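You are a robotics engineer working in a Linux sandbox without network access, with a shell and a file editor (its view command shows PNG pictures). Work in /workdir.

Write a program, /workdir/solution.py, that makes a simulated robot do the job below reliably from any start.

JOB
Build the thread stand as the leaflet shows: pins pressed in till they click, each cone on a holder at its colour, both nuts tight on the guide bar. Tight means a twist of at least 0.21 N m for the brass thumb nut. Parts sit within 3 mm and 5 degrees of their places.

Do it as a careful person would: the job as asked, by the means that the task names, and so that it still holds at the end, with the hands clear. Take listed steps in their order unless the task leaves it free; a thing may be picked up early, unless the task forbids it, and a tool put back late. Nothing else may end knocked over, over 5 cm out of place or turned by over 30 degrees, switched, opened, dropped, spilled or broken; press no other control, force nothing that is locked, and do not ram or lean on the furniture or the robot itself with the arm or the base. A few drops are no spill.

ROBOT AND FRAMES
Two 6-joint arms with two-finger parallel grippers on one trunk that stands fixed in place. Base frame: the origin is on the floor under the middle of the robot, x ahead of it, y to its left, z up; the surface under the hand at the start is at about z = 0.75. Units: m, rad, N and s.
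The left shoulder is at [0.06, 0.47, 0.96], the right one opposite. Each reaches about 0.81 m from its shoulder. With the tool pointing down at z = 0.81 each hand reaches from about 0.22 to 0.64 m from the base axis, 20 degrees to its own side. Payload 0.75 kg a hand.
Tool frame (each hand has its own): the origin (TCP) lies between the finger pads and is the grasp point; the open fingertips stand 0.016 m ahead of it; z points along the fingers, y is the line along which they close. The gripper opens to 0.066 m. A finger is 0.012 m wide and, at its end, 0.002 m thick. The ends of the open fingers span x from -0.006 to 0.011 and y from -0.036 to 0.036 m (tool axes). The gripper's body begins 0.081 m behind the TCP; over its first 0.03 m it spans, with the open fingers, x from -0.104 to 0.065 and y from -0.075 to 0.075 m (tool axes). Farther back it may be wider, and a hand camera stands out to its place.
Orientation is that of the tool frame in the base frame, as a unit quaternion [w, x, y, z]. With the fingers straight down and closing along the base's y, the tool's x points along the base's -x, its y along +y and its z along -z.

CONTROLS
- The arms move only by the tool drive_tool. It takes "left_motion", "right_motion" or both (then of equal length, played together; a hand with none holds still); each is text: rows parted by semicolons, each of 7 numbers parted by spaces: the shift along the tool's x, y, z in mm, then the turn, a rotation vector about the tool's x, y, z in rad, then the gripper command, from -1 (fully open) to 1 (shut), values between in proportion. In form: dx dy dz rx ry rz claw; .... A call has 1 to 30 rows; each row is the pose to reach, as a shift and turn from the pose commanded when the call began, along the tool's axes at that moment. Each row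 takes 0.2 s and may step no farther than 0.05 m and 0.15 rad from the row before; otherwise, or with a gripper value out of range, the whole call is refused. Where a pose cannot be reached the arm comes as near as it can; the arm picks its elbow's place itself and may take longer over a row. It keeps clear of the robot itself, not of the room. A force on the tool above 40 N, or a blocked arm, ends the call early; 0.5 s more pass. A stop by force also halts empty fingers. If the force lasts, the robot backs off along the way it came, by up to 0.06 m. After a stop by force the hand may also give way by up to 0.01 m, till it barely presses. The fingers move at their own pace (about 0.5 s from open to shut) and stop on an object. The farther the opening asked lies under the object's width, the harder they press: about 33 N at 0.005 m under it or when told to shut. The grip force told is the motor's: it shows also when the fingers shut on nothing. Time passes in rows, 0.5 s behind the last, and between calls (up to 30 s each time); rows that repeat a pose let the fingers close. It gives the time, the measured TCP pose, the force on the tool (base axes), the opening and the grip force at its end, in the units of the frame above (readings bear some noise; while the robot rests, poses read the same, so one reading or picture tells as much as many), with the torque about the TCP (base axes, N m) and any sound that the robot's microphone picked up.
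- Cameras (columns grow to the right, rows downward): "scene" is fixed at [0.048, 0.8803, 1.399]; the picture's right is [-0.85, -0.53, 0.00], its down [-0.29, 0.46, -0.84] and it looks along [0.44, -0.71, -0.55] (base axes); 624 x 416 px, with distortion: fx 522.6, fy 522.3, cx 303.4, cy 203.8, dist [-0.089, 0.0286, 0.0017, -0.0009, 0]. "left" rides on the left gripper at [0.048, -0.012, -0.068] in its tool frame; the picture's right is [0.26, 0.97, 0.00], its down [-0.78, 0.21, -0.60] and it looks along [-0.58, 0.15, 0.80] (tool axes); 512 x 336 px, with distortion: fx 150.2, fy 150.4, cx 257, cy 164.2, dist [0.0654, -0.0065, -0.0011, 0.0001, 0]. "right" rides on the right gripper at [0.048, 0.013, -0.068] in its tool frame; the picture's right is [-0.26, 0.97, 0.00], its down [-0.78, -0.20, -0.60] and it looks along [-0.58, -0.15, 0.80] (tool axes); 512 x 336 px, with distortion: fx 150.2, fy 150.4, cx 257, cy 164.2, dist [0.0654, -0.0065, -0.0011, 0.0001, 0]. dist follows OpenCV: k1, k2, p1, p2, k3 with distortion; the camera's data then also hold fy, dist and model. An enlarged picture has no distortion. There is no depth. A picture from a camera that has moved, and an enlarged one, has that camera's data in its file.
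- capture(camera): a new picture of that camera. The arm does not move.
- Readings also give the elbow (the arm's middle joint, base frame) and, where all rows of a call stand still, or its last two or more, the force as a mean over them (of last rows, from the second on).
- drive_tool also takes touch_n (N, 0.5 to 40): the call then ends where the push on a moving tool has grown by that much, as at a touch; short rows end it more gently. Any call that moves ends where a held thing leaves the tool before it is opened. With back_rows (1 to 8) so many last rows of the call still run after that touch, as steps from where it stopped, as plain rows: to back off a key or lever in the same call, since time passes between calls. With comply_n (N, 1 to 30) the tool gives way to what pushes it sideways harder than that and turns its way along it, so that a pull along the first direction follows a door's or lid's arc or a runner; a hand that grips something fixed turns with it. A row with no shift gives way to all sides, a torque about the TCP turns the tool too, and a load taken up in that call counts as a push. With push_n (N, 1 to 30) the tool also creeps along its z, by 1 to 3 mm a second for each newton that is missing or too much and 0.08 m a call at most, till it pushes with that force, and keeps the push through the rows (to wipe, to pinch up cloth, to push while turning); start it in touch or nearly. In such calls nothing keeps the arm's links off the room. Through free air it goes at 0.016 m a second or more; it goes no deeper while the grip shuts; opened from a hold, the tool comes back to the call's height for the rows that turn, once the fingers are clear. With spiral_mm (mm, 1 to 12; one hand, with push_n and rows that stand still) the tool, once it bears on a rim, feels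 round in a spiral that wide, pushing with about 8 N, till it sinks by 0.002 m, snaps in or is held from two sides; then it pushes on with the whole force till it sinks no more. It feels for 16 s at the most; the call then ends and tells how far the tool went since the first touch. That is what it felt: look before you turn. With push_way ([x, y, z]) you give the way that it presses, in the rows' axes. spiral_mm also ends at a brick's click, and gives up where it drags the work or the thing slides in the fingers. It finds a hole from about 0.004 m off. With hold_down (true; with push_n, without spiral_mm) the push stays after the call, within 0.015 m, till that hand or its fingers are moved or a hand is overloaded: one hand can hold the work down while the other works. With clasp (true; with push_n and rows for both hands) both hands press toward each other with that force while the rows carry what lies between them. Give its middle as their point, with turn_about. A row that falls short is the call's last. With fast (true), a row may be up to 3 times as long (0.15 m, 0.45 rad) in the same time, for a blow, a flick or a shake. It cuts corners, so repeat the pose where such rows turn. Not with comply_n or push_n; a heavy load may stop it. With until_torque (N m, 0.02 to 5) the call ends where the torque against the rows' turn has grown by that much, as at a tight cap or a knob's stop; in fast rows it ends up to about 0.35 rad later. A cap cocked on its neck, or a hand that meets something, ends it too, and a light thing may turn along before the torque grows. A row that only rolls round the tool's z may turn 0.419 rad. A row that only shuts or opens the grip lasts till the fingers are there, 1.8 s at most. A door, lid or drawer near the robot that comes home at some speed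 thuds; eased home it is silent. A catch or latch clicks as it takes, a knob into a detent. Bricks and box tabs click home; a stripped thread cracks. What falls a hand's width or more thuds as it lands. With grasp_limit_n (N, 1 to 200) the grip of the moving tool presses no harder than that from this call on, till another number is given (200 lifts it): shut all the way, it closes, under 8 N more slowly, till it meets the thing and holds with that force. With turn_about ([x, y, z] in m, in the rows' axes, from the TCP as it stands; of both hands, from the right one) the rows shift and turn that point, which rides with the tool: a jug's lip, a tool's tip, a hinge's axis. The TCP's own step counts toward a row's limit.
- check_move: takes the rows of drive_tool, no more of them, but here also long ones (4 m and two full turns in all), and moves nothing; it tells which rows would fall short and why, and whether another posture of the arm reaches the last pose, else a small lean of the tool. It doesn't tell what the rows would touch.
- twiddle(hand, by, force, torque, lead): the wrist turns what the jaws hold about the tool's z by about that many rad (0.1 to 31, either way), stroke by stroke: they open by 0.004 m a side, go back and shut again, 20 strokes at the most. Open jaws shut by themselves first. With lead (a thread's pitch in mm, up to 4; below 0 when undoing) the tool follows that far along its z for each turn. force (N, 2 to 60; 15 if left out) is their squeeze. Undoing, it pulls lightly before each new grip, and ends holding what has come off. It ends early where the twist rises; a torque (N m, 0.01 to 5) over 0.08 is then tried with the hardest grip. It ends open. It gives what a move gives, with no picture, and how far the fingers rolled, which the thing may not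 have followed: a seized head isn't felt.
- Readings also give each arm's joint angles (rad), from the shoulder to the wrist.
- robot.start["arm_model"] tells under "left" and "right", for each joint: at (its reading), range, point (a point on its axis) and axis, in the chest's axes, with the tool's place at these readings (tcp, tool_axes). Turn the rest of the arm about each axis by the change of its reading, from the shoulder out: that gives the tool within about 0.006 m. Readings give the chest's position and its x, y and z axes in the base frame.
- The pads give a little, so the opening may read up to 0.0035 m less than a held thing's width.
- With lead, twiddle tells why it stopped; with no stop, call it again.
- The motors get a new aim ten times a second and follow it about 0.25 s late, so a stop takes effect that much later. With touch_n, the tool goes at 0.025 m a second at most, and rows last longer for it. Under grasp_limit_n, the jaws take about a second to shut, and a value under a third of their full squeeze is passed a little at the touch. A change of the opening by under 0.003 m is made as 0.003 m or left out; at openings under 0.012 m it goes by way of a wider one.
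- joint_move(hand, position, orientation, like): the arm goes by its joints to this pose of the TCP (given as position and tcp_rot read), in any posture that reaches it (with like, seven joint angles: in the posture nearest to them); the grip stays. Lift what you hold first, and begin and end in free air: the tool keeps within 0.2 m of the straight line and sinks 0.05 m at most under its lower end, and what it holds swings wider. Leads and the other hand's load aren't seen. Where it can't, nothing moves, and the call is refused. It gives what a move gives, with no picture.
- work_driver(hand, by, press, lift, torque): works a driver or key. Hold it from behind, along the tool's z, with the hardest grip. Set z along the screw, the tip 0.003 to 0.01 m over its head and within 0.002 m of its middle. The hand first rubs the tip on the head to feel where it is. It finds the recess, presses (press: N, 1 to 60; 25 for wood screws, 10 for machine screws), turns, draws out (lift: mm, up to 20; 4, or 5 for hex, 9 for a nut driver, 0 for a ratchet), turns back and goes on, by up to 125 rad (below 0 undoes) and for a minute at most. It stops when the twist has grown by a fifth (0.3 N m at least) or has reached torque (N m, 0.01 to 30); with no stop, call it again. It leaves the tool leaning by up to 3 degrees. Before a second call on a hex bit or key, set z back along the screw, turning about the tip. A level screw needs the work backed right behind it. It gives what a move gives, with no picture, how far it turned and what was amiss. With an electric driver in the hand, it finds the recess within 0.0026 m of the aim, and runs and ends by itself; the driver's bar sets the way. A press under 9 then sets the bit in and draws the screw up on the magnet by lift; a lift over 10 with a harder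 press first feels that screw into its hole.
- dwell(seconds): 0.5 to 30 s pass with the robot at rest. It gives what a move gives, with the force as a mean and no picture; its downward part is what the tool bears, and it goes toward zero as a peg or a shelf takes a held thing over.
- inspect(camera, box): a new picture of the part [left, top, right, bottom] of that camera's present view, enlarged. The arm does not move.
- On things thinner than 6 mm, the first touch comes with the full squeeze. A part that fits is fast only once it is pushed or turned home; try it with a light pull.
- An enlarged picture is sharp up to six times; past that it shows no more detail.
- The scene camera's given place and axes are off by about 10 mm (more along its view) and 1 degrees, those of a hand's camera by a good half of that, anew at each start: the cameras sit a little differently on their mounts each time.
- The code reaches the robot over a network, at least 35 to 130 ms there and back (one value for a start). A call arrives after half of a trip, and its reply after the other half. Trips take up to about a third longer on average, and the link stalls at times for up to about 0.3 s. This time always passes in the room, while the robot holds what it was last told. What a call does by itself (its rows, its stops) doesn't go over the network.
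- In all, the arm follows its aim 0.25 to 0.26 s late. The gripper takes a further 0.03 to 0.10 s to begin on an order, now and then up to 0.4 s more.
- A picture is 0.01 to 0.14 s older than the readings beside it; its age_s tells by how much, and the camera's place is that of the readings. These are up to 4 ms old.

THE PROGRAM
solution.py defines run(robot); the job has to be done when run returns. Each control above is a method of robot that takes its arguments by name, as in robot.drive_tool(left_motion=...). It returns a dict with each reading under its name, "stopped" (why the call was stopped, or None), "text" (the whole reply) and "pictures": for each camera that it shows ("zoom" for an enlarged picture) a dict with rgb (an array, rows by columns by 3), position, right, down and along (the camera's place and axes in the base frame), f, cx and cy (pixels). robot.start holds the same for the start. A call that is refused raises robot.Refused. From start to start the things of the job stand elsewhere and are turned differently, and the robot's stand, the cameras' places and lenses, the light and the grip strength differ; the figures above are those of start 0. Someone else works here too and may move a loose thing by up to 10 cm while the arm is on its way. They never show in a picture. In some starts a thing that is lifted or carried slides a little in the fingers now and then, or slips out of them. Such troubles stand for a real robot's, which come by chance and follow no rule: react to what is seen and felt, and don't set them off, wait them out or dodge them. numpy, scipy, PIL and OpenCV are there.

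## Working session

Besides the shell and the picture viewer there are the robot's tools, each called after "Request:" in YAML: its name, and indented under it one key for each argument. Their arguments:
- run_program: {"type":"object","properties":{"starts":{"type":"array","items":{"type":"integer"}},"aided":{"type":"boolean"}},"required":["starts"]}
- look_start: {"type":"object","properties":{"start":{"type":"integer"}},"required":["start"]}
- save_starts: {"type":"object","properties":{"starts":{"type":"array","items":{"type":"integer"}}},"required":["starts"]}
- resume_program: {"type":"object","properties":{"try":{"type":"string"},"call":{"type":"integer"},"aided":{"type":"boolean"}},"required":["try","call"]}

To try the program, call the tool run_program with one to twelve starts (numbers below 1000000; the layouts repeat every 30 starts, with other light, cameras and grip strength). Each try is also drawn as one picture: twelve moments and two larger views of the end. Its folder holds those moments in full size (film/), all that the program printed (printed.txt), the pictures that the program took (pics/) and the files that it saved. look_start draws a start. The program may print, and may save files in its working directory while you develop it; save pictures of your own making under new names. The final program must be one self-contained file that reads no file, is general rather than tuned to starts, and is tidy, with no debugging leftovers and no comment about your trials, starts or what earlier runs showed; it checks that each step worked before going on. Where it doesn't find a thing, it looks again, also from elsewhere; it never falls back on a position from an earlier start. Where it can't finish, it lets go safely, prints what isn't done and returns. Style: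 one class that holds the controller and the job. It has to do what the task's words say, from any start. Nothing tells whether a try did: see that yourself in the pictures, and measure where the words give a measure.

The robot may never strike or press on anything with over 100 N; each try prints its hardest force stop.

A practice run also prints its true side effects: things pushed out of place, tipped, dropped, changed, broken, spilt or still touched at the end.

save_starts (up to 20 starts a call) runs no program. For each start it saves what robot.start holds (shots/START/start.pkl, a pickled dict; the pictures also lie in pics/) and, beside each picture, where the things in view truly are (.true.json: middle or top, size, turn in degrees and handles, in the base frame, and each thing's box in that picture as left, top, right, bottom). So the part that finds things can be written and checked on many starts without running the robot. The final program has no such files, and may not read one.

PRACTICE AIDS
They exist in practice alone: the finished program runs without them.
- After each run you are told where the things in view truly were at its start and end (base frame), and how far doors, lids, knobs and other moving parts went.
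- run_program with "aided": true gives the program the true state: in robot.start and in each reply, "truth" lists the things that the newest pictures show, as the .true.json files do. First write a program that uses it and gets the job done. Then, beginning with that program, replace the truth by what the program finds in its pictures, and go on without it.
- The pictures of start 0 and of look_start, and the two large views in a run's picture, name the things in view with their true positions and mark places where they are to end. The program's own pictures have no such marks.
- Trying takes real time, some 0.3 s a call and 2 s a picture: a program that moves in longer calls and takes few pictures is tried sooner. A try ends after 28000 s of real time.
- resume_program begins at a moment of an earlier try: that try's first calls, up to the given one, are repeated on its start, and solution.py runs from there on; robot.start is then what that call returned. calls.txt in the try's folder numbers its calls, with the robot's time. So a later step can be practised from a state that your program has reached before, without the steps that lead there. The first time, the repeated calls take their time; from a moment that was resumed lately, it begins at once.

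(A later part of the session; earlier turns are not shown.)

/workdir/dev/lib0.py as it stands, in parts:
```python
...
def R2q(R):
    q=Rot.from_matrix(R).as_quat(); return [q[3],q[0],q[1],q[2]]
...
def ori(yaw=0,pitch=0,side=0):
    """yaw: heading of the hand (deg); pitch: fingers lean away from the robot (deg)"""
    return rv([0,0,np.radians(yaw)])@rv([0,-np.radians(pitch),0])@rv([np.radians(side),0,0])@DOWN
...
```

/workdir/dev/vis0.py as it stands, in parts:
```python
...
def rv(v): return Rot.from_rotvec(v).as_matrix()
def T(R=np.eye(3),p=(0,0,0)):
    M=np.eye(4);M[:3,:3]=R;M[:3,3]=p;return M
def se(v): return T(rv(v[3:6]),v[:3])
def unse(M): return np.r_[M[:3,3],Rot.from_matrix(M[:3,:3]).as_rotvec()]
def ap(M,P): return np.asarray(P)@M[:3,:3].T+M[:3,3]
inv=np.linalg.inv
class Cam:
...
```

View /workdir/v/a.png

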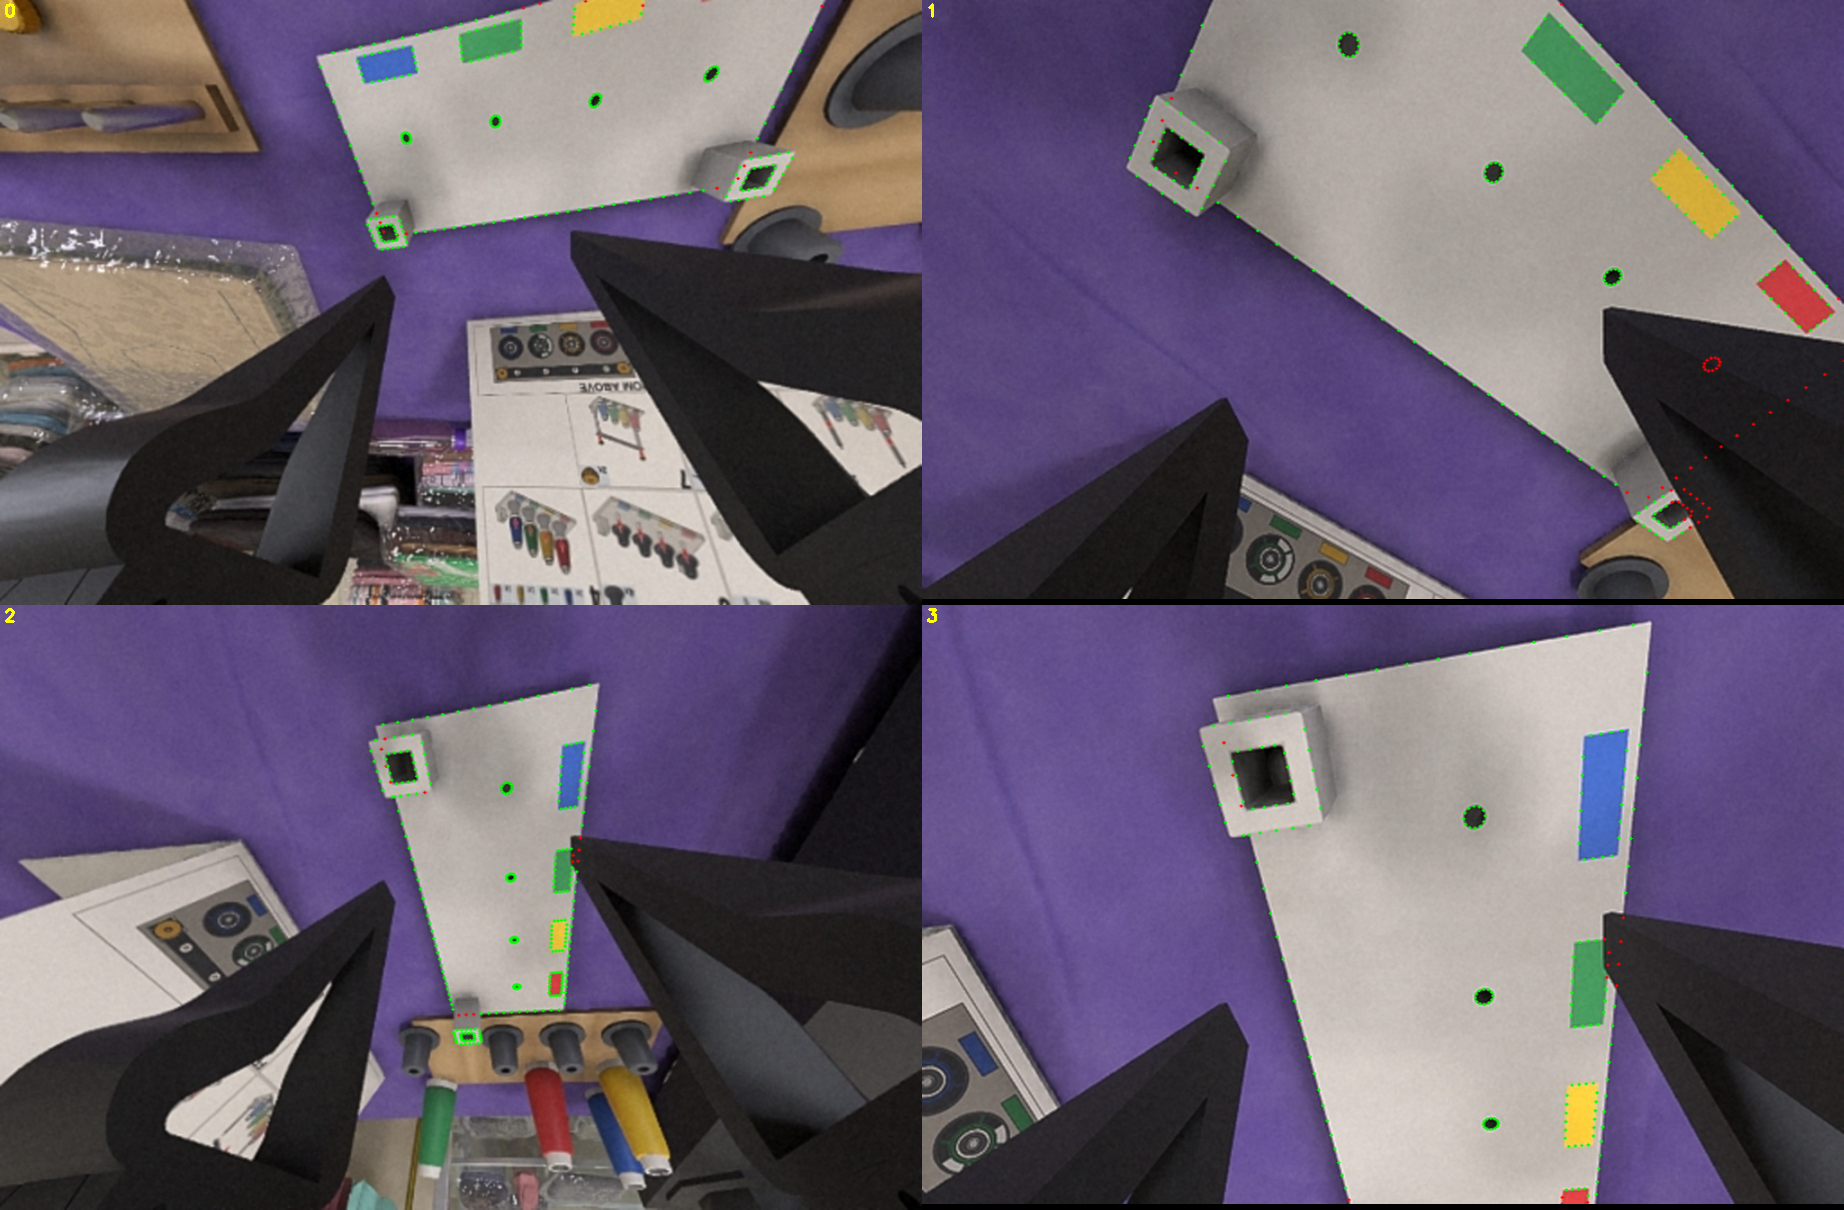

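```bash
cd /workdir; cat > dev/kin0.py <<'EOF'
from vis0 import *
def q2R(q): return Rot.from_quat([q[1],q[2],q[3],q[0]]).as_matrix()
J=[0,1,3,4,5,6]
class Arm:
    def __init__(s,start,h):
        m=start['arm_model'][h]; s.at=np.array(m['at'])[J]; s.pt=np.array(m['point'])[J]+start['chest position']; s.ax=np.array(m['axis'])[J]
        s.ax/=np.linalg.norm(s.ax,axis=1)[:,None]
        u,_,vt=np.linalg.svd(np.array(m['tool_axes']).T)
        s.T0=T(u@vt,np.array(m['tcp'])+start['chest position'])
    def fk(s,q,full=False):
        M=np.eye(4);pts=[];axs=[]
        for a,p,d in zip(s.ax,s.pt,q-s.at):
            pts.append(ap(M,p));axs.append(M[:3,:3]@a)
            R=rv(a*d); M=M@T(R,p-R@p)
        return (M@s.T0,np.array(pts),np.array(axs)) if full else M@s.T0
EOF
cat > dev/fitarm.py <<'EOF'
import sys; sys.path.insert(0,'dev')
from kin0 import *
D=pickle.load(open('runs/006_start18/log.pkl','rb')); L=D['log']; W=pickle.load(open('dev/true18.pkl','rb'))
h='right'; A=Arm(D['start'],h)
data=[]
for i in range(0,30,2):
    rd=L[i]['read']; q=np.array(rd[h+'_joint angles'])[J]; c=Cam(L[i]['pic'])
    Tt=T(q2R(rd[h+'_tcp_rot']),rd[h+'_position']); F=A.fk(q)
    if i<8: print(np.round(unse(inv(F)@Tt)*1000,1), np.round(unse(inv(F)@c.T),4))
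    data.append((q,c.T,W[i],inv(F)@c.T))
def grav(q):
    F,p,a=A.fk(q,True)
    ms=[(0.8,(p[1]+p[2])/2,1),(0.8,(p[2]+p[4])/2,2),(0.9,ap(F,[0.005,0,-0.11]),5)]
    return np.array([sum(m*a[j]@np.cross(x-p[j],[0,0,-9.81]) for m,x,k in ms if k>=j) for j in range(6)])
for mode in (0,1,2):
    def res(x):
        o=[]
        for q,Tc,Wt,X in data:
            dq=x[:6].copy()
            if mode>=1: dq+=x[18:24]*grav(q)
            F=A.fk(q+dq)@X@se(x[6:12])
            B=se([x[12],x[13],x[14]*(mode>1),x[15]*(mode>1),x[16]*(mode>1),x[17]])
            e=unse(inv(B@Wt)@F); o.append(e*[1000,1000,1000,300,300,300])
        return np.r_[np.ravel(o),x[:6]*3,x[6:9]*50,x[9:12]*30,x[12:15]*300,x[15:18]*50,x[18:]*10]
    r=least_squares(res,np.zeros(24)); x=r.x
    print(mode,'dq',np.round(np.degrees(x[:6]),2),'cam',np.round(x[6:9]*1000,1),np.round(np.degrees(x[9:12]),2),'base',np.round(x[12:15]*1000,1),np.round(np.degrees(x[15:18]),2),'k',np.round(np.degrees(x[18:]),2))
    e=r.fun[:90].reshape(-1,6)*[1,1,1,57.3/300,57.3/300,57.3/300]; print(np.round(e.std(0),2))
print(np.round(e,2))
EOF
python3 dev/fitarm.py
```

```text
[-0.3 -0.6  0.7  1.4  1.1  1. ] [ 0.0473  0.0112 -0.0662 -0.4453 -0.5847  1.76  ]
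[ 0.2 -0.2  0.1  0.2  1.9  0.8] [ 0.0484  0.0121 -0.0671 -0.4455 -0.5825  1.7602]
[-0.1  0.1  0.3  0.8  1.2 -0.4] [ 0.0482  0.013  -0.0668 -0.4468 -0.5805  1.7601]
[-0.4 -0.1 -0.3 -1.  -0.9  0.9] [ 0.0471  0.0115 -0.0675 -0.4488 -0.5836  1.7607]
0 dq [ 1.06  0.2  -0.48 -3.19  1.35 -4.66] cam [-5.1 -2.9 -3.1] [-0.18  0.24  0.15] base [-0.8  0.8  0. ] [ 0.    0.   -0.71] k [0. 0. 0. 0. 0. 0.]
[0.33 0.34 0.36 0.06 0.09 0.06]
1 dq [ 1.08  0.75 -1.19 -3.19  1.22 -4.74] cam [-5.2 -2.2 -4.1] [-0.15  0.23  0.13] base [-0.7  0.8 -0. ] [ 0.    0.   -0.61] k [-0.   -0.04  0.16  0.8  -0.48 -0.05]
[0.33 0.37 0.26 0.06 0.08 0.06]
2 dq [ 1.9   0.3  -1.08 -3.44  1.21 -4.66] cam [-5.2 -2.9 -3.3] [-0.21  0.21  0.12] base [ 0.2  0.4 -1. ] [ 0.07 -0.43  0.19] k [-0.   -0.03  0.16  0.17 -0.19 -0.01]
[0.29 0.22 0.26 0.04 0.06 0.04]
[[-0.27  0.1   0.22  0.    0.02 -0.  ]
 [ 0.34 -0.22 -0.02 -0.02 -0.04 -0.06]
 [ 0.24 -0.26  0.12  0.01 -0.08  0.02]
 [-0.26  0.25 -0.32 -0.04  0.06  0.04]
 [-0.   -0.06 -0.24  0.01  0.06  0.03]
 [ 0.19  0.17 -0.05  0.07  0.04  0.02]
 [-0.64 -0.25  0.14 -0.06  0.08  0.04]
 [-0.07 -0.02 -0.09  0.03 -0.05  0.05]
 [ 0.35 -0.17 -0.16  0.   -0.09 -0.07]
 [ 0.1   0.1   0.3  -0.02 -0.    0.05]
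 [-0.05  0.44  0.67  0.03  0.02 -0.07]
 [ 0.53 -0.36 -0.1  -0.09 -0.11 -0.03]
 [ 0.01 -0.04  0.07  0.04  0.03 -0.01]
 [-0.24  0.05 -0.39 -0.02 -0.01  0.  ]
 [-0.2   0.31 -0.13  0.05  0.05 -0.02]]
```

```bash
cd /workdir; cat > dev/e2.py <<'EOF'
import sys; sys.path.insert(0,'/workdir/dev')
from kin0 import *
from lib0 import ori,R2q
def run(robot):
    out=[]
    for h,p0,o0 in (('right',[0.38,-0.2,1.0],ori(30)),('left',[0.30,0.35,0.98],ori(-10))):
        A=Arm(robot.start,h)
        C=T(o0,p0)
        r=robot.joint_move(hand=h,position=p0,orientation=R2q(o0))
        def ik(Tt,q):
            return least_squares(lambda q:unse(inv(Tt)@A.fk(q)),q).x
        q0=ik(C,np.array(r[h+'_joint angles'])[J])
        def rec(r,qc,tag):
            q=np.array(r[h+'_joint angles'])[J]
            out.append((h,tag,qc.copy(),q,r[h+'_position'],r[h+'_ft_force'],r[h+'_moment']))
            print(h,tag,np.round((qc-q0)*1000).astype(int),np.round((q-qc)*1000,1),r[h+'_ft_force'],r[h+'_moment'])
        rec(r,q0,'jm')
        def goq(qs,tag):
            nonlocal C
            rows=[]
            for q in qs:
                v=unse(inv(C)@A.fk(q)); rows.append(' '.join(f'{x:.5f}' for x in np.r_[v[:3]*1000,v[3:],-1]))
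            r=robot.drive_tool(**{h+'_motion':';'.join(rows)}); C=A.fk(qs[-1]); rec(r,qs[-1],tag)
        for s in list(range(1,9))+list(range(7,-9,-1))+list(range(-7,1)):
            goq([q0+s*0.005*np.array([1,1,-1,1,1,1])],'step')
        rec(robot.dwell(seconds=3),q0,'dwell')
        for s in (1,-1,1,-1):
            goq([q0+s*0.02*k*np.array([1,1,-1,1,1,1]) for k in (1,2,3)],'fast')
            goq([q0+s*0.02*k*np.array([1,1,-1,1,1,1]) for k in (2,1,0)],'fastback')
    pickle.dump(out,open('fr.pkl','wb'))
EOF
cp dev/e2.py solution.py
```

```text
(no output)
```

Request:
run_program:
  starts: [18]

```text
start 18: the program ran to its end; ended at 78 s after 84 calls; force stops 0; side effects: none; picture: runs/007_start18/film.png
truly, at the start (base frame, m): thread stand base middle [0.391, -0.046, 0.778], turned -89.0 degrees; cone holder middle [0.24, 0.175, 0.779], turned -90.0 degrees; red thread cone middle [0.347, 0.267, 0.811], turned -46.0 degrees; cone holder middle [0.32, 0.175, 0.779], turned -90.0 degrees; yellow thread cone middle [0.24, 0.265, 0.811], turned -90.0 degrees; cone holder middle [0.4, 0.175, 0.779], turned -90.0 degrees; green thread cone middle [0.516, 0.321, 0.807], turned 74.0 degrees; cone holder middle [0.517, 0.168, 0.779], turned -2.0 degrees; blue thread cone middle [0.244, 0.367, 0.803], turned 16.0 degrees; square mast middle [0.323, -0.5, 0.861], turned -96.0 degrees; square mast middle [0.317, -0.563, 0.861], turned -96.0 degrees; thread guide bar middle [0.224, -0.425, 0.772], turned -96.0 degrees; spool pin middle [0.343, -0.305, 0.8], turned -96.0 degrees; spool pin middle [0.339, -0.349, 0.8], turned -96.0 degrees; spool pin middle [0.334, -0.394, 0.8], turned -96.0 degrees; spool pin middle [0.329, -0.439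, 0.8], turned -96.0 degrees
truly, at the end (base frame, m): thread stand base middle [0.391, -0.046, 0.778], turned -89.0 degrees; cone holder middle [0.24, 0.175, 0.779], turned -90.0 degrees; red thread cone middle [0.347, 0.267, 0.811], turned -46.0 degrees; cone holder middle [0.32, 0.175, 0.779], turned -90.0 degrees; yellow thread cone middle [0.24, 0.265, 0.811], turned -90.0 degrees; cone holder middle [0.4, 0.175, 0.779], turned -90.0 degrees; green thread cone middle [0.516, 0.321, 0.807], turned 74.0 degrees; cone holder middle [0.517, 0.168, 0.779], turned -2.0 degrees; blue thread cone middle [0.244, 0.367, 0.803], turned 16.0 degrees; square mast middle [0.323, -0.5, 0.861], turned -96.0 degrees; square mast middle [0.317, -0.563, 0.861], turned -96.0 degrees; thread guide bar middle [0.224, -0.425, 0.772], turned -96.0 degrees; spool pin middle [0.343, -0.305, 0.8], turned -96.0 degrees; spool pin middle [0.339, -0.349, 0.8], turned -96.0 degrees; spool pin middle [0.334, -0.394, 0.8], turned -96.0 degrees; spool pin middle [0.329, -0.439, 0.8], turned -96.0 degrees
02, 0.17, 0.01]
left step [-10 -10  10 -10 -10 -10] [ 2.6 13.2  0.   4.7  3.4  4.9] [5.2, -2.8, 0.9] [-0.01, 0.15, 0.02]
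left step [-15 -15  15 -15 -15 -15] [ 5.6 16.2  0.   2.7  3.4  9.9] [4.0, -1.6, 1.2] [0.03, 0.16, 0.07]
left step [-20 -20  20 -20 -20 -20] [ 5.6 14.2  2.   3.7  1.4  0.9] [5.0, -1.6, -0.1] [-0.01, 0.08, 0.03]
left step [-25 -25  25 -25 -25 -25] [ 6.6 19.2 -3.   3.7  4.4  3.9] [5.3, -1.3, 0.8] [-0.02, 0.15, 0.03]
left step [-30 -30  30 -30 -30 -30] [ 2.6 14.2  1.   3.7  4.4  1.9] [4.5, -2.2, 0.3] [0.01, 0.12, 0.0]
left step [-35 -35  35 -35 -35 -35] [ 0.6 14.2  2.   4.7  0.4  1.9] [4.5, -1.1, 1.4] [-0.01, 0.14, 0.03]
left step [-40 -40  40 -40 -40 -40] [ 4.6 17.2 -1.   2.7  5.4  2.9] [4.7, -2.4, 0.9] [-0.01, 0.13, 0.02]
left step [-35 -35  35 -35 -35 -35] [-0.4 12.2  4.  -2.3  0.4 -2.1] [3.0, -1.1, -1.0] [0.01, -0.09, -0.04]
left step [-30 -30  30 -30 -30 -30] [ 2.6  7.2  9.  -3.3 -2.6 -0.1] [-1.4, 0.2, -2.3] [0.01, -0.16, -0.01]
left step [-25 -25  25 -25 -25 -25] [ 1.6  2.2 14.  -3.3 -2.6 -3.1] [-2.4, 1.5, -2.7] [-0.03, -0.16, -0.03]
left step [-20 -20  20 -20 -20 -20] [-3.4  0.2 16.  -1.3 -0.6 -3.1] [-2.9, 1.9, -2.6] [-0.02, -0.13, 0.0]
left step [-15 -15  15 -15 -15 -15] [ 3.6 -2.8 21.  -6.3 -5.6  5.9] [-3.7, 1.3, -2.2] [0.06, -0.04, 0.01]
left step [-10 -10  10 -10 -10 -10] [-1.4  1.2 19.  -4.3 -5.6 -0.1] [-4.5, 2.2, -2.9] [-0.04, -0.14, 0.01]
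left step [-5 -5  5 -5 -5 -5] [-2.4  3.2 15.  -0.3 -1.6 -4.1] [-3.9, 2.1, -2.2] [-0.03, -0.12, -0.03]
left step [0 0 0 0 0 0] [ 0.6 -1.8 18.  -5.3 -4.6 -2.1] [-3.4, 2.3, -2.3] [0.01, -0.1, -0.02]
left dwell [0 0 0 0 0 0] [ 2.6  0.2 17.  -5.3 -4.6 -0.1] [-3.6, 1.2, -0.6] [0.06, -0.01, -0.05]
left fast [ 60  60 -60  60  60  60] [-1.4  3.2 15.  -2.3 -3.6 -1.1] [-3.1, 2.7, -2.8] [-0.01, -0.14, -0.03]
left fastback [0 0 0 0 0 0] [ 4.6 15.2 -1.   1.7  3.4  2.9] [4.5, -3.0, 1.1] [0.04, 0.15, 0.04]
left fast [-60 -60  60 -60 -60 -60] [-2.4 16.2 -3.   7.7  7.4 -3.1] [4.5, -2.7, 1.7] [0.03, 0.17, 0.03]
left fastback [0 0 0 0 0 0] [-6.4 -1.8 20.  -0.3 -3.6 -4.1] [-3.9, 2.0, -2.2] [-0.01, -0.14, -0.05]
left fast [ 60  60 -60  60  60  60] [ 0.6 -0.8 22.  -4.3 -9.6 -4.1] [-3.5, 2.6, -1.6] [-0.04, -0.15, -0.03]
left fastback [0 0 0 0 0 0] [ 2.6 17.2  3.  -0.3 -3.6  4.9] [4.9, -2.6, 0.4] [0.03, 0.15, 0.04]
left fast [-60 -60  60 -60 -60 -60] [-0.4 16.2  2.   3.7  2.4 -1.1] [4.5, -2.0, 1.1] [-0.01, 0.11, -0.02]
left fastback [0 0 0 0 0 0] [-2.4  1.2 20.  -2.3 -8.6 -2.1] [-4.2, 1.7, -2.4] [-0.03, -0.16, -0.01]
```

```bash
cd /workdir; head -42 runs/007_start18/printed.txt | cut -c7-
```

```text
jm [0 0 0 0 0 0] [ 2.4 25.8  1.8  1.8  1.   5.8] [5.8, 4.6, 2.9] [-0.09, 0.15, -0.01]
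step [ 5  5 -5  5  5  5] [-2.6 20.8  6.8 -3.2 -4.  -3.2] [4.6, 2.4, 0.3] [0.0, 0.03, 0.0]
step [ 10  10 -10  10  10  10] [-1.6 15.8 12.8 -1.2 -2.  -1.2] [-1.8, -1.8, -2.3] [0.09, -0.17, 0.05]
step [ 15  15 -15  15  15  15] [-3.6 10.8 16.8 -1.2 -7.  -4.2] [-2.0, -1.8, -1.9] [-0.05, -0.02, 0.02]
step [ 20  20 -20  20  20  20] [-3.6  5.8 17.8 -1.2 -6.  -2.2] [-4.5, -4.3, -1.0] [0.1, -0.17, 0.01]
step [ 25  25 -25  25  25  25] [-2.6  5.8 15.8 -6.2 -3.  -2.2] [-4.0, -4.0, -2.0] [0.13, -0.17, -0.01]
step [ 30  30 -30  30  30  30] [-0.6  2.8 17.8 -4.2 -8.  -0.2] [-4.9, -4.2, -2.4] [0.07, -0.12, 0.01]
step [ 35  35 -35  35  35  35] [-4.6  8.8 10.8 -0.2  0.  -2.2] [-4.7, -4.5, -2.2] [0.09, -0.14, 0.02]
step [ 40  40 -40  40  40  40] [ 1.4  3.8 13.8 -5.2 -5.  -0.2] [-4.6, -3.7, -0.8] [0.04, -0.15, 0.03]
step [ 35  35 -35  35  35  35] [ 4.4  8.8  8.8 -0.2  0.   3.8] [-3.0, -2.7, -0.3] [0.05, -0.11, 0.0]
step [ 30  30 -30  30  30  30] [ 4.4 13.8  3.8  2.8  5.   1.8] [-2.2, -2.5, -0.2] [0.05, -0.01, -0.01]
step [ 25  25 -25  25  25  25] [ 4.4 18.8  3.8  0.8 -1.   2.8] [3.1, 3.8, 1.2] [-0.08, 0.16, 0.02]
step [ 20  20 -20  20  20  20] [ 0.4 23.8 -1.2  5.8  4.  -1.2] [3.2, 3.2, 0.5] [0.07, 0.03, -0.06]
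step [ 15  15 -15  15  15  15] [ 3.4 28.8 -1.2  3.8  7.   0.8] [4.6, 3.9, 1.4] [-0.04, 0.09, -0.02]
step [ 10  10 -10  10  10  10] [ 3.4 27.8  0.8  5.8  4.   0.8] [5.8, 4.7, 1.0] [-0.1, 0.18, -0.01]
step [ 5  5 -5  5  5  5] [ 1.4 29.8 -0.2  6.8  3.   0.8] [5.2, 5.5, 0.8] [-0.07, 0.16, 0.01]
step [0 0 0 0 0 0] [-0.6 27.8  2.8  6.8  1.  -1.2] [4.7, 4.4, 0.7] [-0.03, 0.13, 0.0]
step [-5 -5  5 -5 -5 -5] [ 0.4 27.8  3.8  4.8  3.  -2.2] [6.6, 4.9, 0.7] [-0.08, 0.17, 0.0]
step [-10 -10  10 -10 -10 -10] [ 0.4 23.8  5.8  6.8  1.  -2.2] [5.6, 4.8, 1.3] [-0.05, 0.15, -0.01]
step [-15 -15  15 -15 -15 -15] [ 2.4 26.8  5.8  4.8  1.  -2.2] [6.5, 5.3, 0.5] [-0.12, 0.12, -0.02]
step [-20 -20  20 -20 -20 -20] [ 0.4 28.8  3.8  5.8  2.  -4.2] [3.9, 4.0, -1.9] [0.09, -0.06, 0.0]
step [-25 -25  25 -25 -25 -25] [-0.6 27.8  0.8  7.8  5.  -4.2] [6.0, 4.6, 0.0] [-0.05, 0.13, -0.01]
step [-30 -30  30 -30 -30 -30] [ 3.4 25.8  2.8  3.8  2.  -1.2] [4.6, 4.8, -0.6] [-0.04, 0.16, 0.0]
step [-35 -35  35 -35 -35 -35] [-0.6 30.8 -2.2  6.8  7.  -3.2] [4.2, 3.8, 1.0] [-0.03, 0.12, -0.04]
step [-40 -40  40 -40 -40 -40] [ 2.4 28.8 -0.2  2.8  3.  -0.2] [5.2, 5.7, 1.0] [-0.04, 0.16, 0.01]
step [-35 -35  35 -35 -35 -35] [-2.6 23.8  4.8 -2.2 -2.  -3.2] [3.3, 2.0, 0.0] [0.08, -0.17, 0.0]
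step [-30 -30  30 -30 -30 -30] [-3.6 18.8  9.8 -0.2 -5.  -6.2] [1.5, 1.9, -1.1] [0.06, -0.17, 0.01]
step [-25 -25  25 -25 -25 -25] [-3.6 13.8 14.8  0.8  0.  -8.2] [-2.0, -1.5, -3.0] [0.08, -0.18, 0.04]
step [-20 -20  20 -20 -20 -20] [-1.6  8.8 17.8 -4.2 -5.  -4.2] [-3.1, -2.2, -1.8] [0.0, -0.04, 0.01]
step [-15 -15  15 -15 -15 -15] [ 0.4  3.8 17.8 -2.2 -5.  -2.2] [-5.2, -4.5, -2.0] [0.11, -0.16, 0.02]
step [-10 -10  10 -10 -10 -10] [ -1.6  -1.2  20.8  -6.2 -10.   -4.2] [-3.2, -2.9, -1.2] [0.03, -0.07, 0.02]
step [-5 -5  5 -5 -5 -5] [ 0.4  2.8 15.8 -5.2 -4.  -2.2] [-3.8, -4.3, -2.2] [0.08, -0.18, -0.03]
step [0 0 0 0 0 0] [ 1.4  2.8 16.8 -7.2 -4.  -1.2] [-4.4, -4.3, -1.7] [0.1, -0.17, 0.03]
dwell [0 0 0 0 0 0] [ 1.4  4.8 15.8 -3.2 -4.  -1.2] [-4.3, -4.3, -0.8] [-0.05, -0.09, 0.0]
fast [ 60  60 -60  60  60  60] [ 2.4 -1.2 19.8 -6.2 -8.   0.8] [-4.6, -4.9, -2.5] [0.1, -0.17, 0.02]
fastback [0 0 0 0 0 0] [ 1.4 30.8 -0.2  4.8  7.   3.8] [5.6, 4.9, 0.0] [-0.09, 0.18, 0.01]
fast [-60 -60  60 -60 -60 -60] [ 0.4 28.8 -1.2  5.8  6.  -1.2] [5.6, 4.7, 0.6] [-0.1, 0.19, -0.01]
fastback [0 0 0 0 0 0] [-2.6  4.8 13.8 -5.2 -4.  -5.2] [-4.2, -4.6, -1.7] [0.09, -0.15, -0.01]
fast [ 60  60 -60  60  60  60] [-3.6  0.8 17.8 -1.2 -4.  -6.2] [-4.9, -4.6, -2.5] [0.06, -0.17, -0.01]
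fastback [0 0 0 0 0 0] [ 1.4 27.8  1.8  4.8  5.   1.8] [6.0, 5.4, 1.6] [-0.07, 0.18, 0.0]
fast [-60 -60  60 -60 -60 -60] [ 7.4 31.8 -4.2  0.8  9.   7.8] [6.3, 4.9, 0.9] [-0.06, 0.2, -0.04]
fastback [0 0 0 0 0 0] [-4.6  4.8  8.8 -5.2  3.  -3.2] [-5.0, -4.0, -2.3] [0.07, -0.16, 0.04]
```

```bash
cd /workdir; cat > dev/e3.py <<'EOF'
import sys; sys.path.insert(0,'/workdir/dev')
from kin0 import *
from lib0 import ori,R2q
def run(robot):
    out=[]; rng=np.random.default_rng(1)
    A={h:Arm(robot.start,h) for h in ('left','right')}; C={};Q={}
    def ik(h,Tt,q): return least_squares(lambda q:unse(inv(Tt)@A[h].fk(q)),q).x
    for h,s in (('right',-1),('left',1)):
        p0=[0.35,0.35*s,1.08]; C[h]=T(ori(0),p0)
        r=robot.joint_move(hand=h,position=p0,orientation=R2q(ori(0)))
        Q[h]=ik(h,C[h],np.array(r[h+'_joint angles'])[J])
    for k in range(40):
        kw={};prev={}
        for h,s in (('right',-1),('left',1)):
            while True:
                rad=rng.uniform(0.22,0.52);a=rng.uniform(-0.5,0.1)*s
                if h=='right': rad=min(rad,0.52)
                Tt=T(ori(np.degrees(a)+rng.uniform(-60,60),rng.uniform(-5,25)),[0.06+rad*np.cos(a),0.47*s+rad*np.sin(a),rng.uniform(1.0 if h=='right' else 0.93,1.08)])
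                q=ik(h,Tt,Q[h])
                if np.abs(unse(inv(Tt)@A[h].fk(q))).max()<1e-5 and np.abs(q-Q[h]).max()<1.2 and q[2]>0.3: break
            rows=[]
            for t in np.linspace(0,1,17)[1:]:
                v=unse(inv(C[h])@A[h].fk(Q[h]+(q-Q[h])*t)); rows.append(' '.join(f'{x:.5f}' for x in np.r_[v[:3]*1000,v[3:],-1]))
            kw[h+'_motion']=';'.join(rows); prev[h]=Q[h]; Q[h]=q; C[h]=Tt
        r=robot.drive_tool(**kw)
        if r['stopped']: print(r['stopped']); break
        for h in A: out.append((h,Q[h],Q[h]-prev[h],np.array(r[h+'_joint angles'])[J],r[h+'_ft_force'],r[h+'_moment']))
    pickle.dump((robot.start['arm_model'],robot.start['chest position'],out),open('fr.pkl','wb'))
    print(r['right_position'],r['right_joint angles'])
    for k in range(5):
        p=robot.capture(camera='right')['pictures']['right']; print('cap',p['position'],p['along'])
    for k in range(5):
        r=robot.dwell(seconds=0.5); print('dwell',r['right_position'],r['right_joint angles'])
    for k in range(6):
        r=robot.drive_tool(right_motion='0 0 0 0 0 0 -1'); print('still',r['right_position'],r['right_joint angles'])
    for k in range(8):
        r=robot.drive_tool(right_motion='0 0.3 0 0 0 0 -1'); print('tiny',r['right_position'],r['right_joint angles'])
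EOF
cp dev/e3.py solution.py
```

```text
(no output)
```

Request:
run_program:
  starts: [18,5]

```text
start 18: the program ran to its end; ended at 171 s after 66 calls; force stops 0; side effects: none; picture: runs/008_start18/film.png
truly, at the start (base frame, m): thread stand base middle [0.391, -0.046, 0.778], turned -89.0 degrees; cone holder middle [0.24, 0.175, 0.779], turned -90.0 degrees; red thread cone middle [0.347, 0.267, 0.811], turned -46.0 degrees; cone holder middle [0.32, 0.175, 0.779], turned -90.0 degrees; yellow thread cone middle [0.24, 0.265, 0.811], turned -90.0 degrees; cone holder middle [0.4, 0.175, 0.779], turned -90.0 degrees; green thread cone middle [0.516, 0.321, 0.807], turned 74.0 degrees; cone holder middle [0.517, 0.168, 0.779], turned -2.0 degrees; blue thread cone middle [0.244, 0.367, 0.803], turned 16.0 degrees; square mast middle [0.323, -0.5, 0.861], turned -96.0 degrees; square mast middle [0.317, -0.563, 0.861], turned -96.0 degrees; thread guide bar middle [0.224, -0.425, 0.772], turned -96.0 degrees; spool pin middle [0.343, -0.305, 0.8], turned -96.0 degrees; spool pin middle [0.339, -0.349, 0.8], turned -96.0 degrees; spool pin middle [0.334, -0.394, 0.8], turned -96.0 degrees; spool pin middle [0.329, -0.439, 0.8], turned -96.0 degrees
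truly, at the end (base frame, m): thread stand base middle [0.391, -0.046, 0.778], turned -89.0 degrees; cone holder middle [0.24, 0.175, 0.779], turned -90.0 degrees; red thread cone middle [0.347, 0.267, 0.811], turned -46.0 degrees; cone holder middle [0.32, 0.175, 0.779], turned -90.0 degrees; yellow thread cone middle [0.24, 0.265, 0.811], turned -90.0 degrees; cone holder middle [0.4, 0.175, 0.779], turned -90.0 degrees; green thread cone middle [0.516, 0.321, 0.807], turned 74.0 degrees; cone holder middle [0.517, 0.168, 0.779], turned -2.0 degrees; blue thread cone middle [0.244, 0.367, 0.803], turned 16.0 degrees; square mast middle [0.323, -0.5, 0.861], turned -96.0 degrees; square mast middle [0.317, -0.563, 0.861], turned -96.0 degrees; thread guide bar middle [0.224, -0.425, 0.772], turned -96.0 degrees; spool pin middle [0.343, -0.305, 0.8], turned -96.0 degrees; spool pin middle [0.339, -0.349, 0.8], turned -96.0 degrees; spool pin middle [0.334, -0.394, 0.8], turned -96.0 degrees; spool pin middle [0.329, -0.439, 0.8], turned -96.0 degrees
[0.5311, -0.3501, 1.0162] [0.232, 0.536, 0.0, 0.944, 0.04, 1.747, 0.478]
cap [ 0.4944 -0.329   1.0876] [ 0.4485 -0.2723 -0.8513]
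cap [ 0.4945 -0.329   1.0876] [ 0.4485 -0.2724 -0.8512]
cap [ 0.4945 -0.329   1.0876] [ 0.4485 -0.2725 -0.8512]
cap [ 0.4946 -0.329   1.0876] [ 0.4485 -0.2725 -0.8512]
cap [ 0.4946 -0.329   1.0876] [ 0.4485 -0.2725 -0.8512]
dwell [0.5314, -0.3501, 1.0164] [0.232, 0.538, 0.0, 0.941, 0.038, 1.749, 0.478]
dwell [0.5315, -0.3501, 1.0164] [0.232, 0.538, 0.0, 0.939, 0.038, 1.749, 0.478]
dwell [0.5316, -0.35, 1.0165] [0.232, 0.538, 0.0, 0.939, 0.038, 1.749, 0.478]
dwell [0.5316, -0.35, 1.0165] [0.234, 0.538, 0.0, 0.939, 0.038, 1.751, 0.478]
dwell [0.5318, -0.3503, 1.0168] [0.234, 0.538, 0.0, 0.937, 0.038, 1.751, 0.478]
still [0.5318, -0.3503, 1.0168] [0.234, 0.538, 0.0, 0.937, 0.038, 1.751, 0.478]
still [0.5319, -0.3502, 1.0168] [0.234, 0.538, 0.0, 0.937, 0.038, 1.751, 0.478]
still [0.5319, -0.3502, 1.0168] [0.234, 0.538, 0.0, 0.937, 0.038, 1.751, 0.478]
still [0.5319, -0.3502, 1.0168] [0.234, 0.539, 0.0, 0.937, 0.038, 1.751, 0.478]
still [0.5319, -0.3502, 1.0168] [0.234, 0.539, 0.0, 0.937, 0.038, 1.751, 0.478]
still [0.532, -0.3502, 1.0167] [0.234, 0.539, 0.0, 0.937, 0.038, 1.751, 0.478]
tiny [0.532, -0.3502, 1.0167] [0.234, 0.539, 0.0, 0.935, 0.038, 1.751, 0.478]
tiny [0.532, -0.3501, 1.0167] [0.234, 0.539, 0.0, 0.935, 0.038, 1.751, 0.478]
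tiny [0.5328, -0.35, 1.0162] [0.234, 0.543, 0.0, 0.93, 0.038, 1.754, 0.48]
tiny [0.5328, -0.35, 1.0162] [0.234, 0.543, 0.0, 0.93, 0.038, 1.754, 0.48]
tiny [0.5328, -0.3499, 1.0161] [0.234, 0.543, 0.0, 0.93, 0.038, 1.754, 0.48]
tiny [0.5328, -0.3499, 1.016] [0.234, 0.543, 0.0, 0.93, 0.038, 1.752, 0.482]
tiny [0.5327, -0.3491, 1.0159] [0.236, 0.545, 0.0, 0.93, 0.038, 1.754, 0.482]
tiny [0.5327, -0.349, 1.0159] [0.236, 0.545, 0.0, 0.93, 0.038, 1.752, 0.483]

start 5: the program ran to its end; ended at 173 s after 66 calls; force stops 0; side effects: none; picture: runs/008_start5/film.png
truly, at the start (base frame, m): thread stand base middle [0.422, -0.073, 0.778], turned -81.0 degrees; cone holder middle [0.238, 0.176, 0.779], turned -90.0 degrees; red thread cone middle [0.375, 0.371, 0.803], turned -109.0 degrees; cone holder middle [0.318, 0.175, 0.779], turned -90.0 degrees; yellow thread cone middle [0.239, 0.266, 0.811], turned -90.0 degrees; cone holder middle [0.398, 0.175, 0.779], turned -90.0 degrees; green thread cone middle [0.467, 0.335, 0.807], turned -105.0 degrees; cone holder middle [0.502, 0.18, 0.779], turned -94.0 degrees; blue thread cone middle [0.235, 0.372, 0.803], turned -132.0 degrees; square mast middle [0.325, -0.484, 0.861], turned -96.0 degrees; square mast middle [0.319, -0.547, 0.861], turned -96.0 degrees; thread guide bar middle [0.226, -0.409, 0.772], turned -96.0 degrees; spool pin middle [0.346, -0.289, 0.8], turned -96.0 degrees; spool pin middle [0.341, -0.334, 0.8], turned -96.0 degrees; spool pin middle [0.336, -0.378, 0.8], turned -96.0 degrees; spool pin middle [0.332, -0.423, 0.8], turned -96.0 degrees
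truly, at the end (base frame, m): thread stand base middle [0.422, -0.073, 0.778], turned -81.0 degrees; cone holder middle [0.238, 0.176, 0.779], turned -90.0 degrees; red thread cone middle [0.375, 0.371, 0.803], turned -109.0 degrees; cone holder middle [0.318, 0.175, 0.779], turned -90.0 degrees; yellow thread cone middle [0.239, 0.266, 0.811], turned -90.0 degrees; cone holder middle [0.398, 0.175, 0.779], turned -90.0 degrees; green thread cone middle [0.467, 0.335, 0.807], turned -105.0 degrees; cone holder middle [0.502, 0.18, 0.779], turned -94.0 degrees; blue thread cone middle [0.235, 0.372, 0.803], turned -132.0 degrees; square mast middle [0.325, -0.484, 0.861], turned -96.0 degrees; square mast middle [0.319, -0.547, 0.861], turned -96.0 degrees; thread guide bar middle [0.226, -0.409, 0.772], turned -96.0 degrees; spool pin middle [0.341, -0.334, 0.8], turned -96.0 degrees; spool pin middle [0.336, -0.378, 0.8], turned -96.0 degrees; spool pin middle [0.332, -0.423, 0.8], turned -96.0 degrees; brass thumb nut middle [0.28, -0.382, 0.766], turned 85.0 degrees
[0.5317, -0.3498, 1.0157] [0.236, 0.534, 0.0, 0.948, 0.035, 1.742, 0.476]
cap [ 0.4938 -0.3264  1.0866] [ 0.4505 -0.2752 -0.8493]
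cap [ 0.4939 -0.3263  1.0863] [ 0.4494 -0.2763 -0.8495]
cap [ 0.494  -0.3263  1.0862] [ 0.4491 -0.2765 -0.8496]
cap [ 0.494  -0.3263  1.0862] [ 0.4491 -0.2765 -0.8496]
cap [ 0.494  -0.3263  1.0862] [ 0.4491 -0.2765 -0.8496]
dwell [0.5318, -0.3499, 1.0155] [0.236, 0.536, 0.0, 0.944, 0.035, 1.744, 0.482]
dwell [0.5319, -0.3499, 1.0155] [0.236, 0.536, 0.0, 0.944, 0.035, 1.744, 0.482]
dwell [0.532, -0.3499, 1.0156] [0.236, 0.538, 0.0, 0.942, 0.035, 1.744, 0.482]
dwell [0.532, -0.3499, 1.0156] [0.234, 0.538, 0.0, 0.942, 0.035, 1.745, 0.482]
dwell [0.5321, -0.3499, 1.0156] [0.234, 0.538, 0.0, 0.942, 0.035, 1.745, 0.482]
still [0.5321, -0.3499, 1.0155] [0.234, 0.538, 0.0, 0.942, 0.035, 1.745, 0.482]
still [0.5321, -0.3499, 1.0155] [0.234, 0.538, 0.0, 0.942, 0.035, 1.745, 0.482]
still [0.5322, -0.3499, 1.0155] [0.234, 0.538, 0.0, 0.941, 0.035, 1.745, 0.482]
still [0.5322, -0.3499, 1.0155] [0.234, 0.538, 0.0, 0.941, 0.035, 1.745, 0.482]
still [0.5322, -0.3499, 1.0155] [0.234, 0.538, 0.0, 0.941, 0.035, 1.745, 0.482]
still [0.5323, -0.3498, 1.0154] [0.234, 0.538, 0.0, 0.941, 0.035, 1.745, 0.482]
tiny [0.5323, -0.3498, 1.0153] [0.234, 0.539, 0.0, 0.941, 0.035, 1.745, 0.482]
tiny [0.5323, -0.3499, 1.0153] [0.234, 0.539, 0.0, 0.941, 0.035, 1.745, 0.482]
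tiny [0.5323, -0.3498, 1.0153] [0.234, 0.539, 0.0, 0.941, 0.035, 1.745, 0.483]
tiny [0.5323, -0.3498, 1.0152] [0.234, 0.539, 0.0, 0.941, 0.037, 1.745, 0.485]
tiny [0.5324, -0.3499, 1.0161] [0.234, 0.539, 0.0, 0.937, 0.037, 1.747, 0.485]
tiny [0.5325, -0.3499, 1.0162] [0.234, 0.539, 0.0, 0.937, 0.037, 1.749, 0.487]
tiny [0.5325, -0.3498, 1.0162] [0.234, 0.539, 0.0, 0.935, 0.037, 1.749, 0.487]
tiny [0.5326, -0.3498, 1.0162] [0.234, 0.539, 0.0, 0.935, 0.037, 1.749, 0.487]
```

```bash
cd /workdir; cat > dev/fitfr.py <<'EOF'
import sys; sys.path.insert(0,'dev')
from kin0 import *
for run in sys.argv[1:]:
    am,ch,out=pickle.load(open(run+'/fr.pkl','rb'))
    for h in ('left','right'):
        A=Arm({'arm_model':am,'chest position':ch},h)
        def grav(q):
            F,p,a=A.fk(q,True)
            ms=[(0.8,(p[1]+p[2])/2,1),(0.8,(p[2]+p[4])/2,2),(0.9,ap(F,[0.005,0,-0.11]),5)]
            return np.array([sum(m*a[j]@np.cross(x-p[j],[0,0,-9.81]) for m,x,k in ms if k>=j) for j in range(6)])
        D=[o for o in out if o[0]==h]
        G=np.array([grav(o[3]) for o in D]); S=np.array([np.sign(o[2])*(abs(o[2])>0.05) for o in D]); E=np.array([o[3]-o[1] for o in D])*1000
        print(run,h,len(D))
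        for j in range(6):
            k=S[:,j]!=0
            X=np.c_[np.ones(k.sum()),G[k,j],-S[k,j],-S[k,j]*abs(G[k,j])]
            c=np.linalg.lstsq(X.T@X+np.diag([1e-6,1e-3,1e-6,1e-3]),X.T@E[k,j],rcond=None)[0]
            print('  ',j,np.round(c,1),'res',np.round((X@c-E[k,j]).std(),1),'G',np.round([G[:,j].min(),G[:,j].max()],2))
EOF
python3 dev/fitfr.py runs/008_start18 runs/008_start5
```

```text
runs/008_start18 left 40
   0 [0.1 0.  2.2 0. ] res 2.6 G [0. 0.]
   1 [-0.6  2.7  2.7  1.6] res 2.8 G [1.98 7.41]
   2 [-2.4  3.3  0.1  2.7] res 3.1 G [3.41 4.02]
   3 [ -0.3  24.4   3.2 -21.4] res 2.8 G [-0.14  0.2 ]
   4 [-0.8  0.   3.5 10.9] res 3.2 G [-0.11  0.27]
   5 [ 0.3  3.6  3.2 -6.6] res 3.8 G [-0.  0.]
runs/008_start18 right 40
   0 [ 0.8 -0.   2.9  0. ] res 2.3 G [0. 0.]
   1 [1.5 2.4 3.9 1.5] res 2.3 G [1.61 8.44]
   2 [-20.8   7.6   3.1   1.6] res 3.5 G [3.67 4.08]
   3 [ 0.4 16.   2.6 -6.3] res 2.2 G [-0.15  0.21]
   4 [-0.8 13.   4.3 -2.3] res 3.7 G [-0.11  0.26]
   5 [ 1.   0.9  2.7 -4.2] res 3.5 G [-0.  0.]
runs/008_start5 left 40
   0 [0.4 0.  3.2 0. ] res 2.4 G [0. 0.]
   1 [1.6 2.1 4.6 1.1] res 2.0 G [1.98 7.37]
   2 [ 8.6  0.2 -0.1  2.5] res 2.7 G [3.42 4.02]
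   3 [-0.9 29.8  3.1 -9.8] res 2.5 G [-0.14  0.2 ]
   4 [-1.6  8.1  2.  19.1] res 2.9 G [-0.11  0.27]
   5 [ 0.1 -2.4  5.  -2. ] res 3.0 G [-0.  0.]
runs/008_start5 right 40
   0 [ 1.  -0.   2.1  0. ] res 2.5 G [0. 0.]
   1 [0.9 2.5 1.7 1.7] res 1.8 G [1.6  8.42]
   2 [ 11.8  -0.9 -11.    4.7] res 3.0 G [3.67 4.08]
   3 [-1.3 -1.2  2.3 23. ] res 2.5 G [-0.15  0.21]
   4 [0.1 7.  4.4 4.5] res 2.9 G [-0.11  0.26]
   5 [ 0.6 14.5  4.1 -1.1] res 3.1 G [-0.  0.]
```

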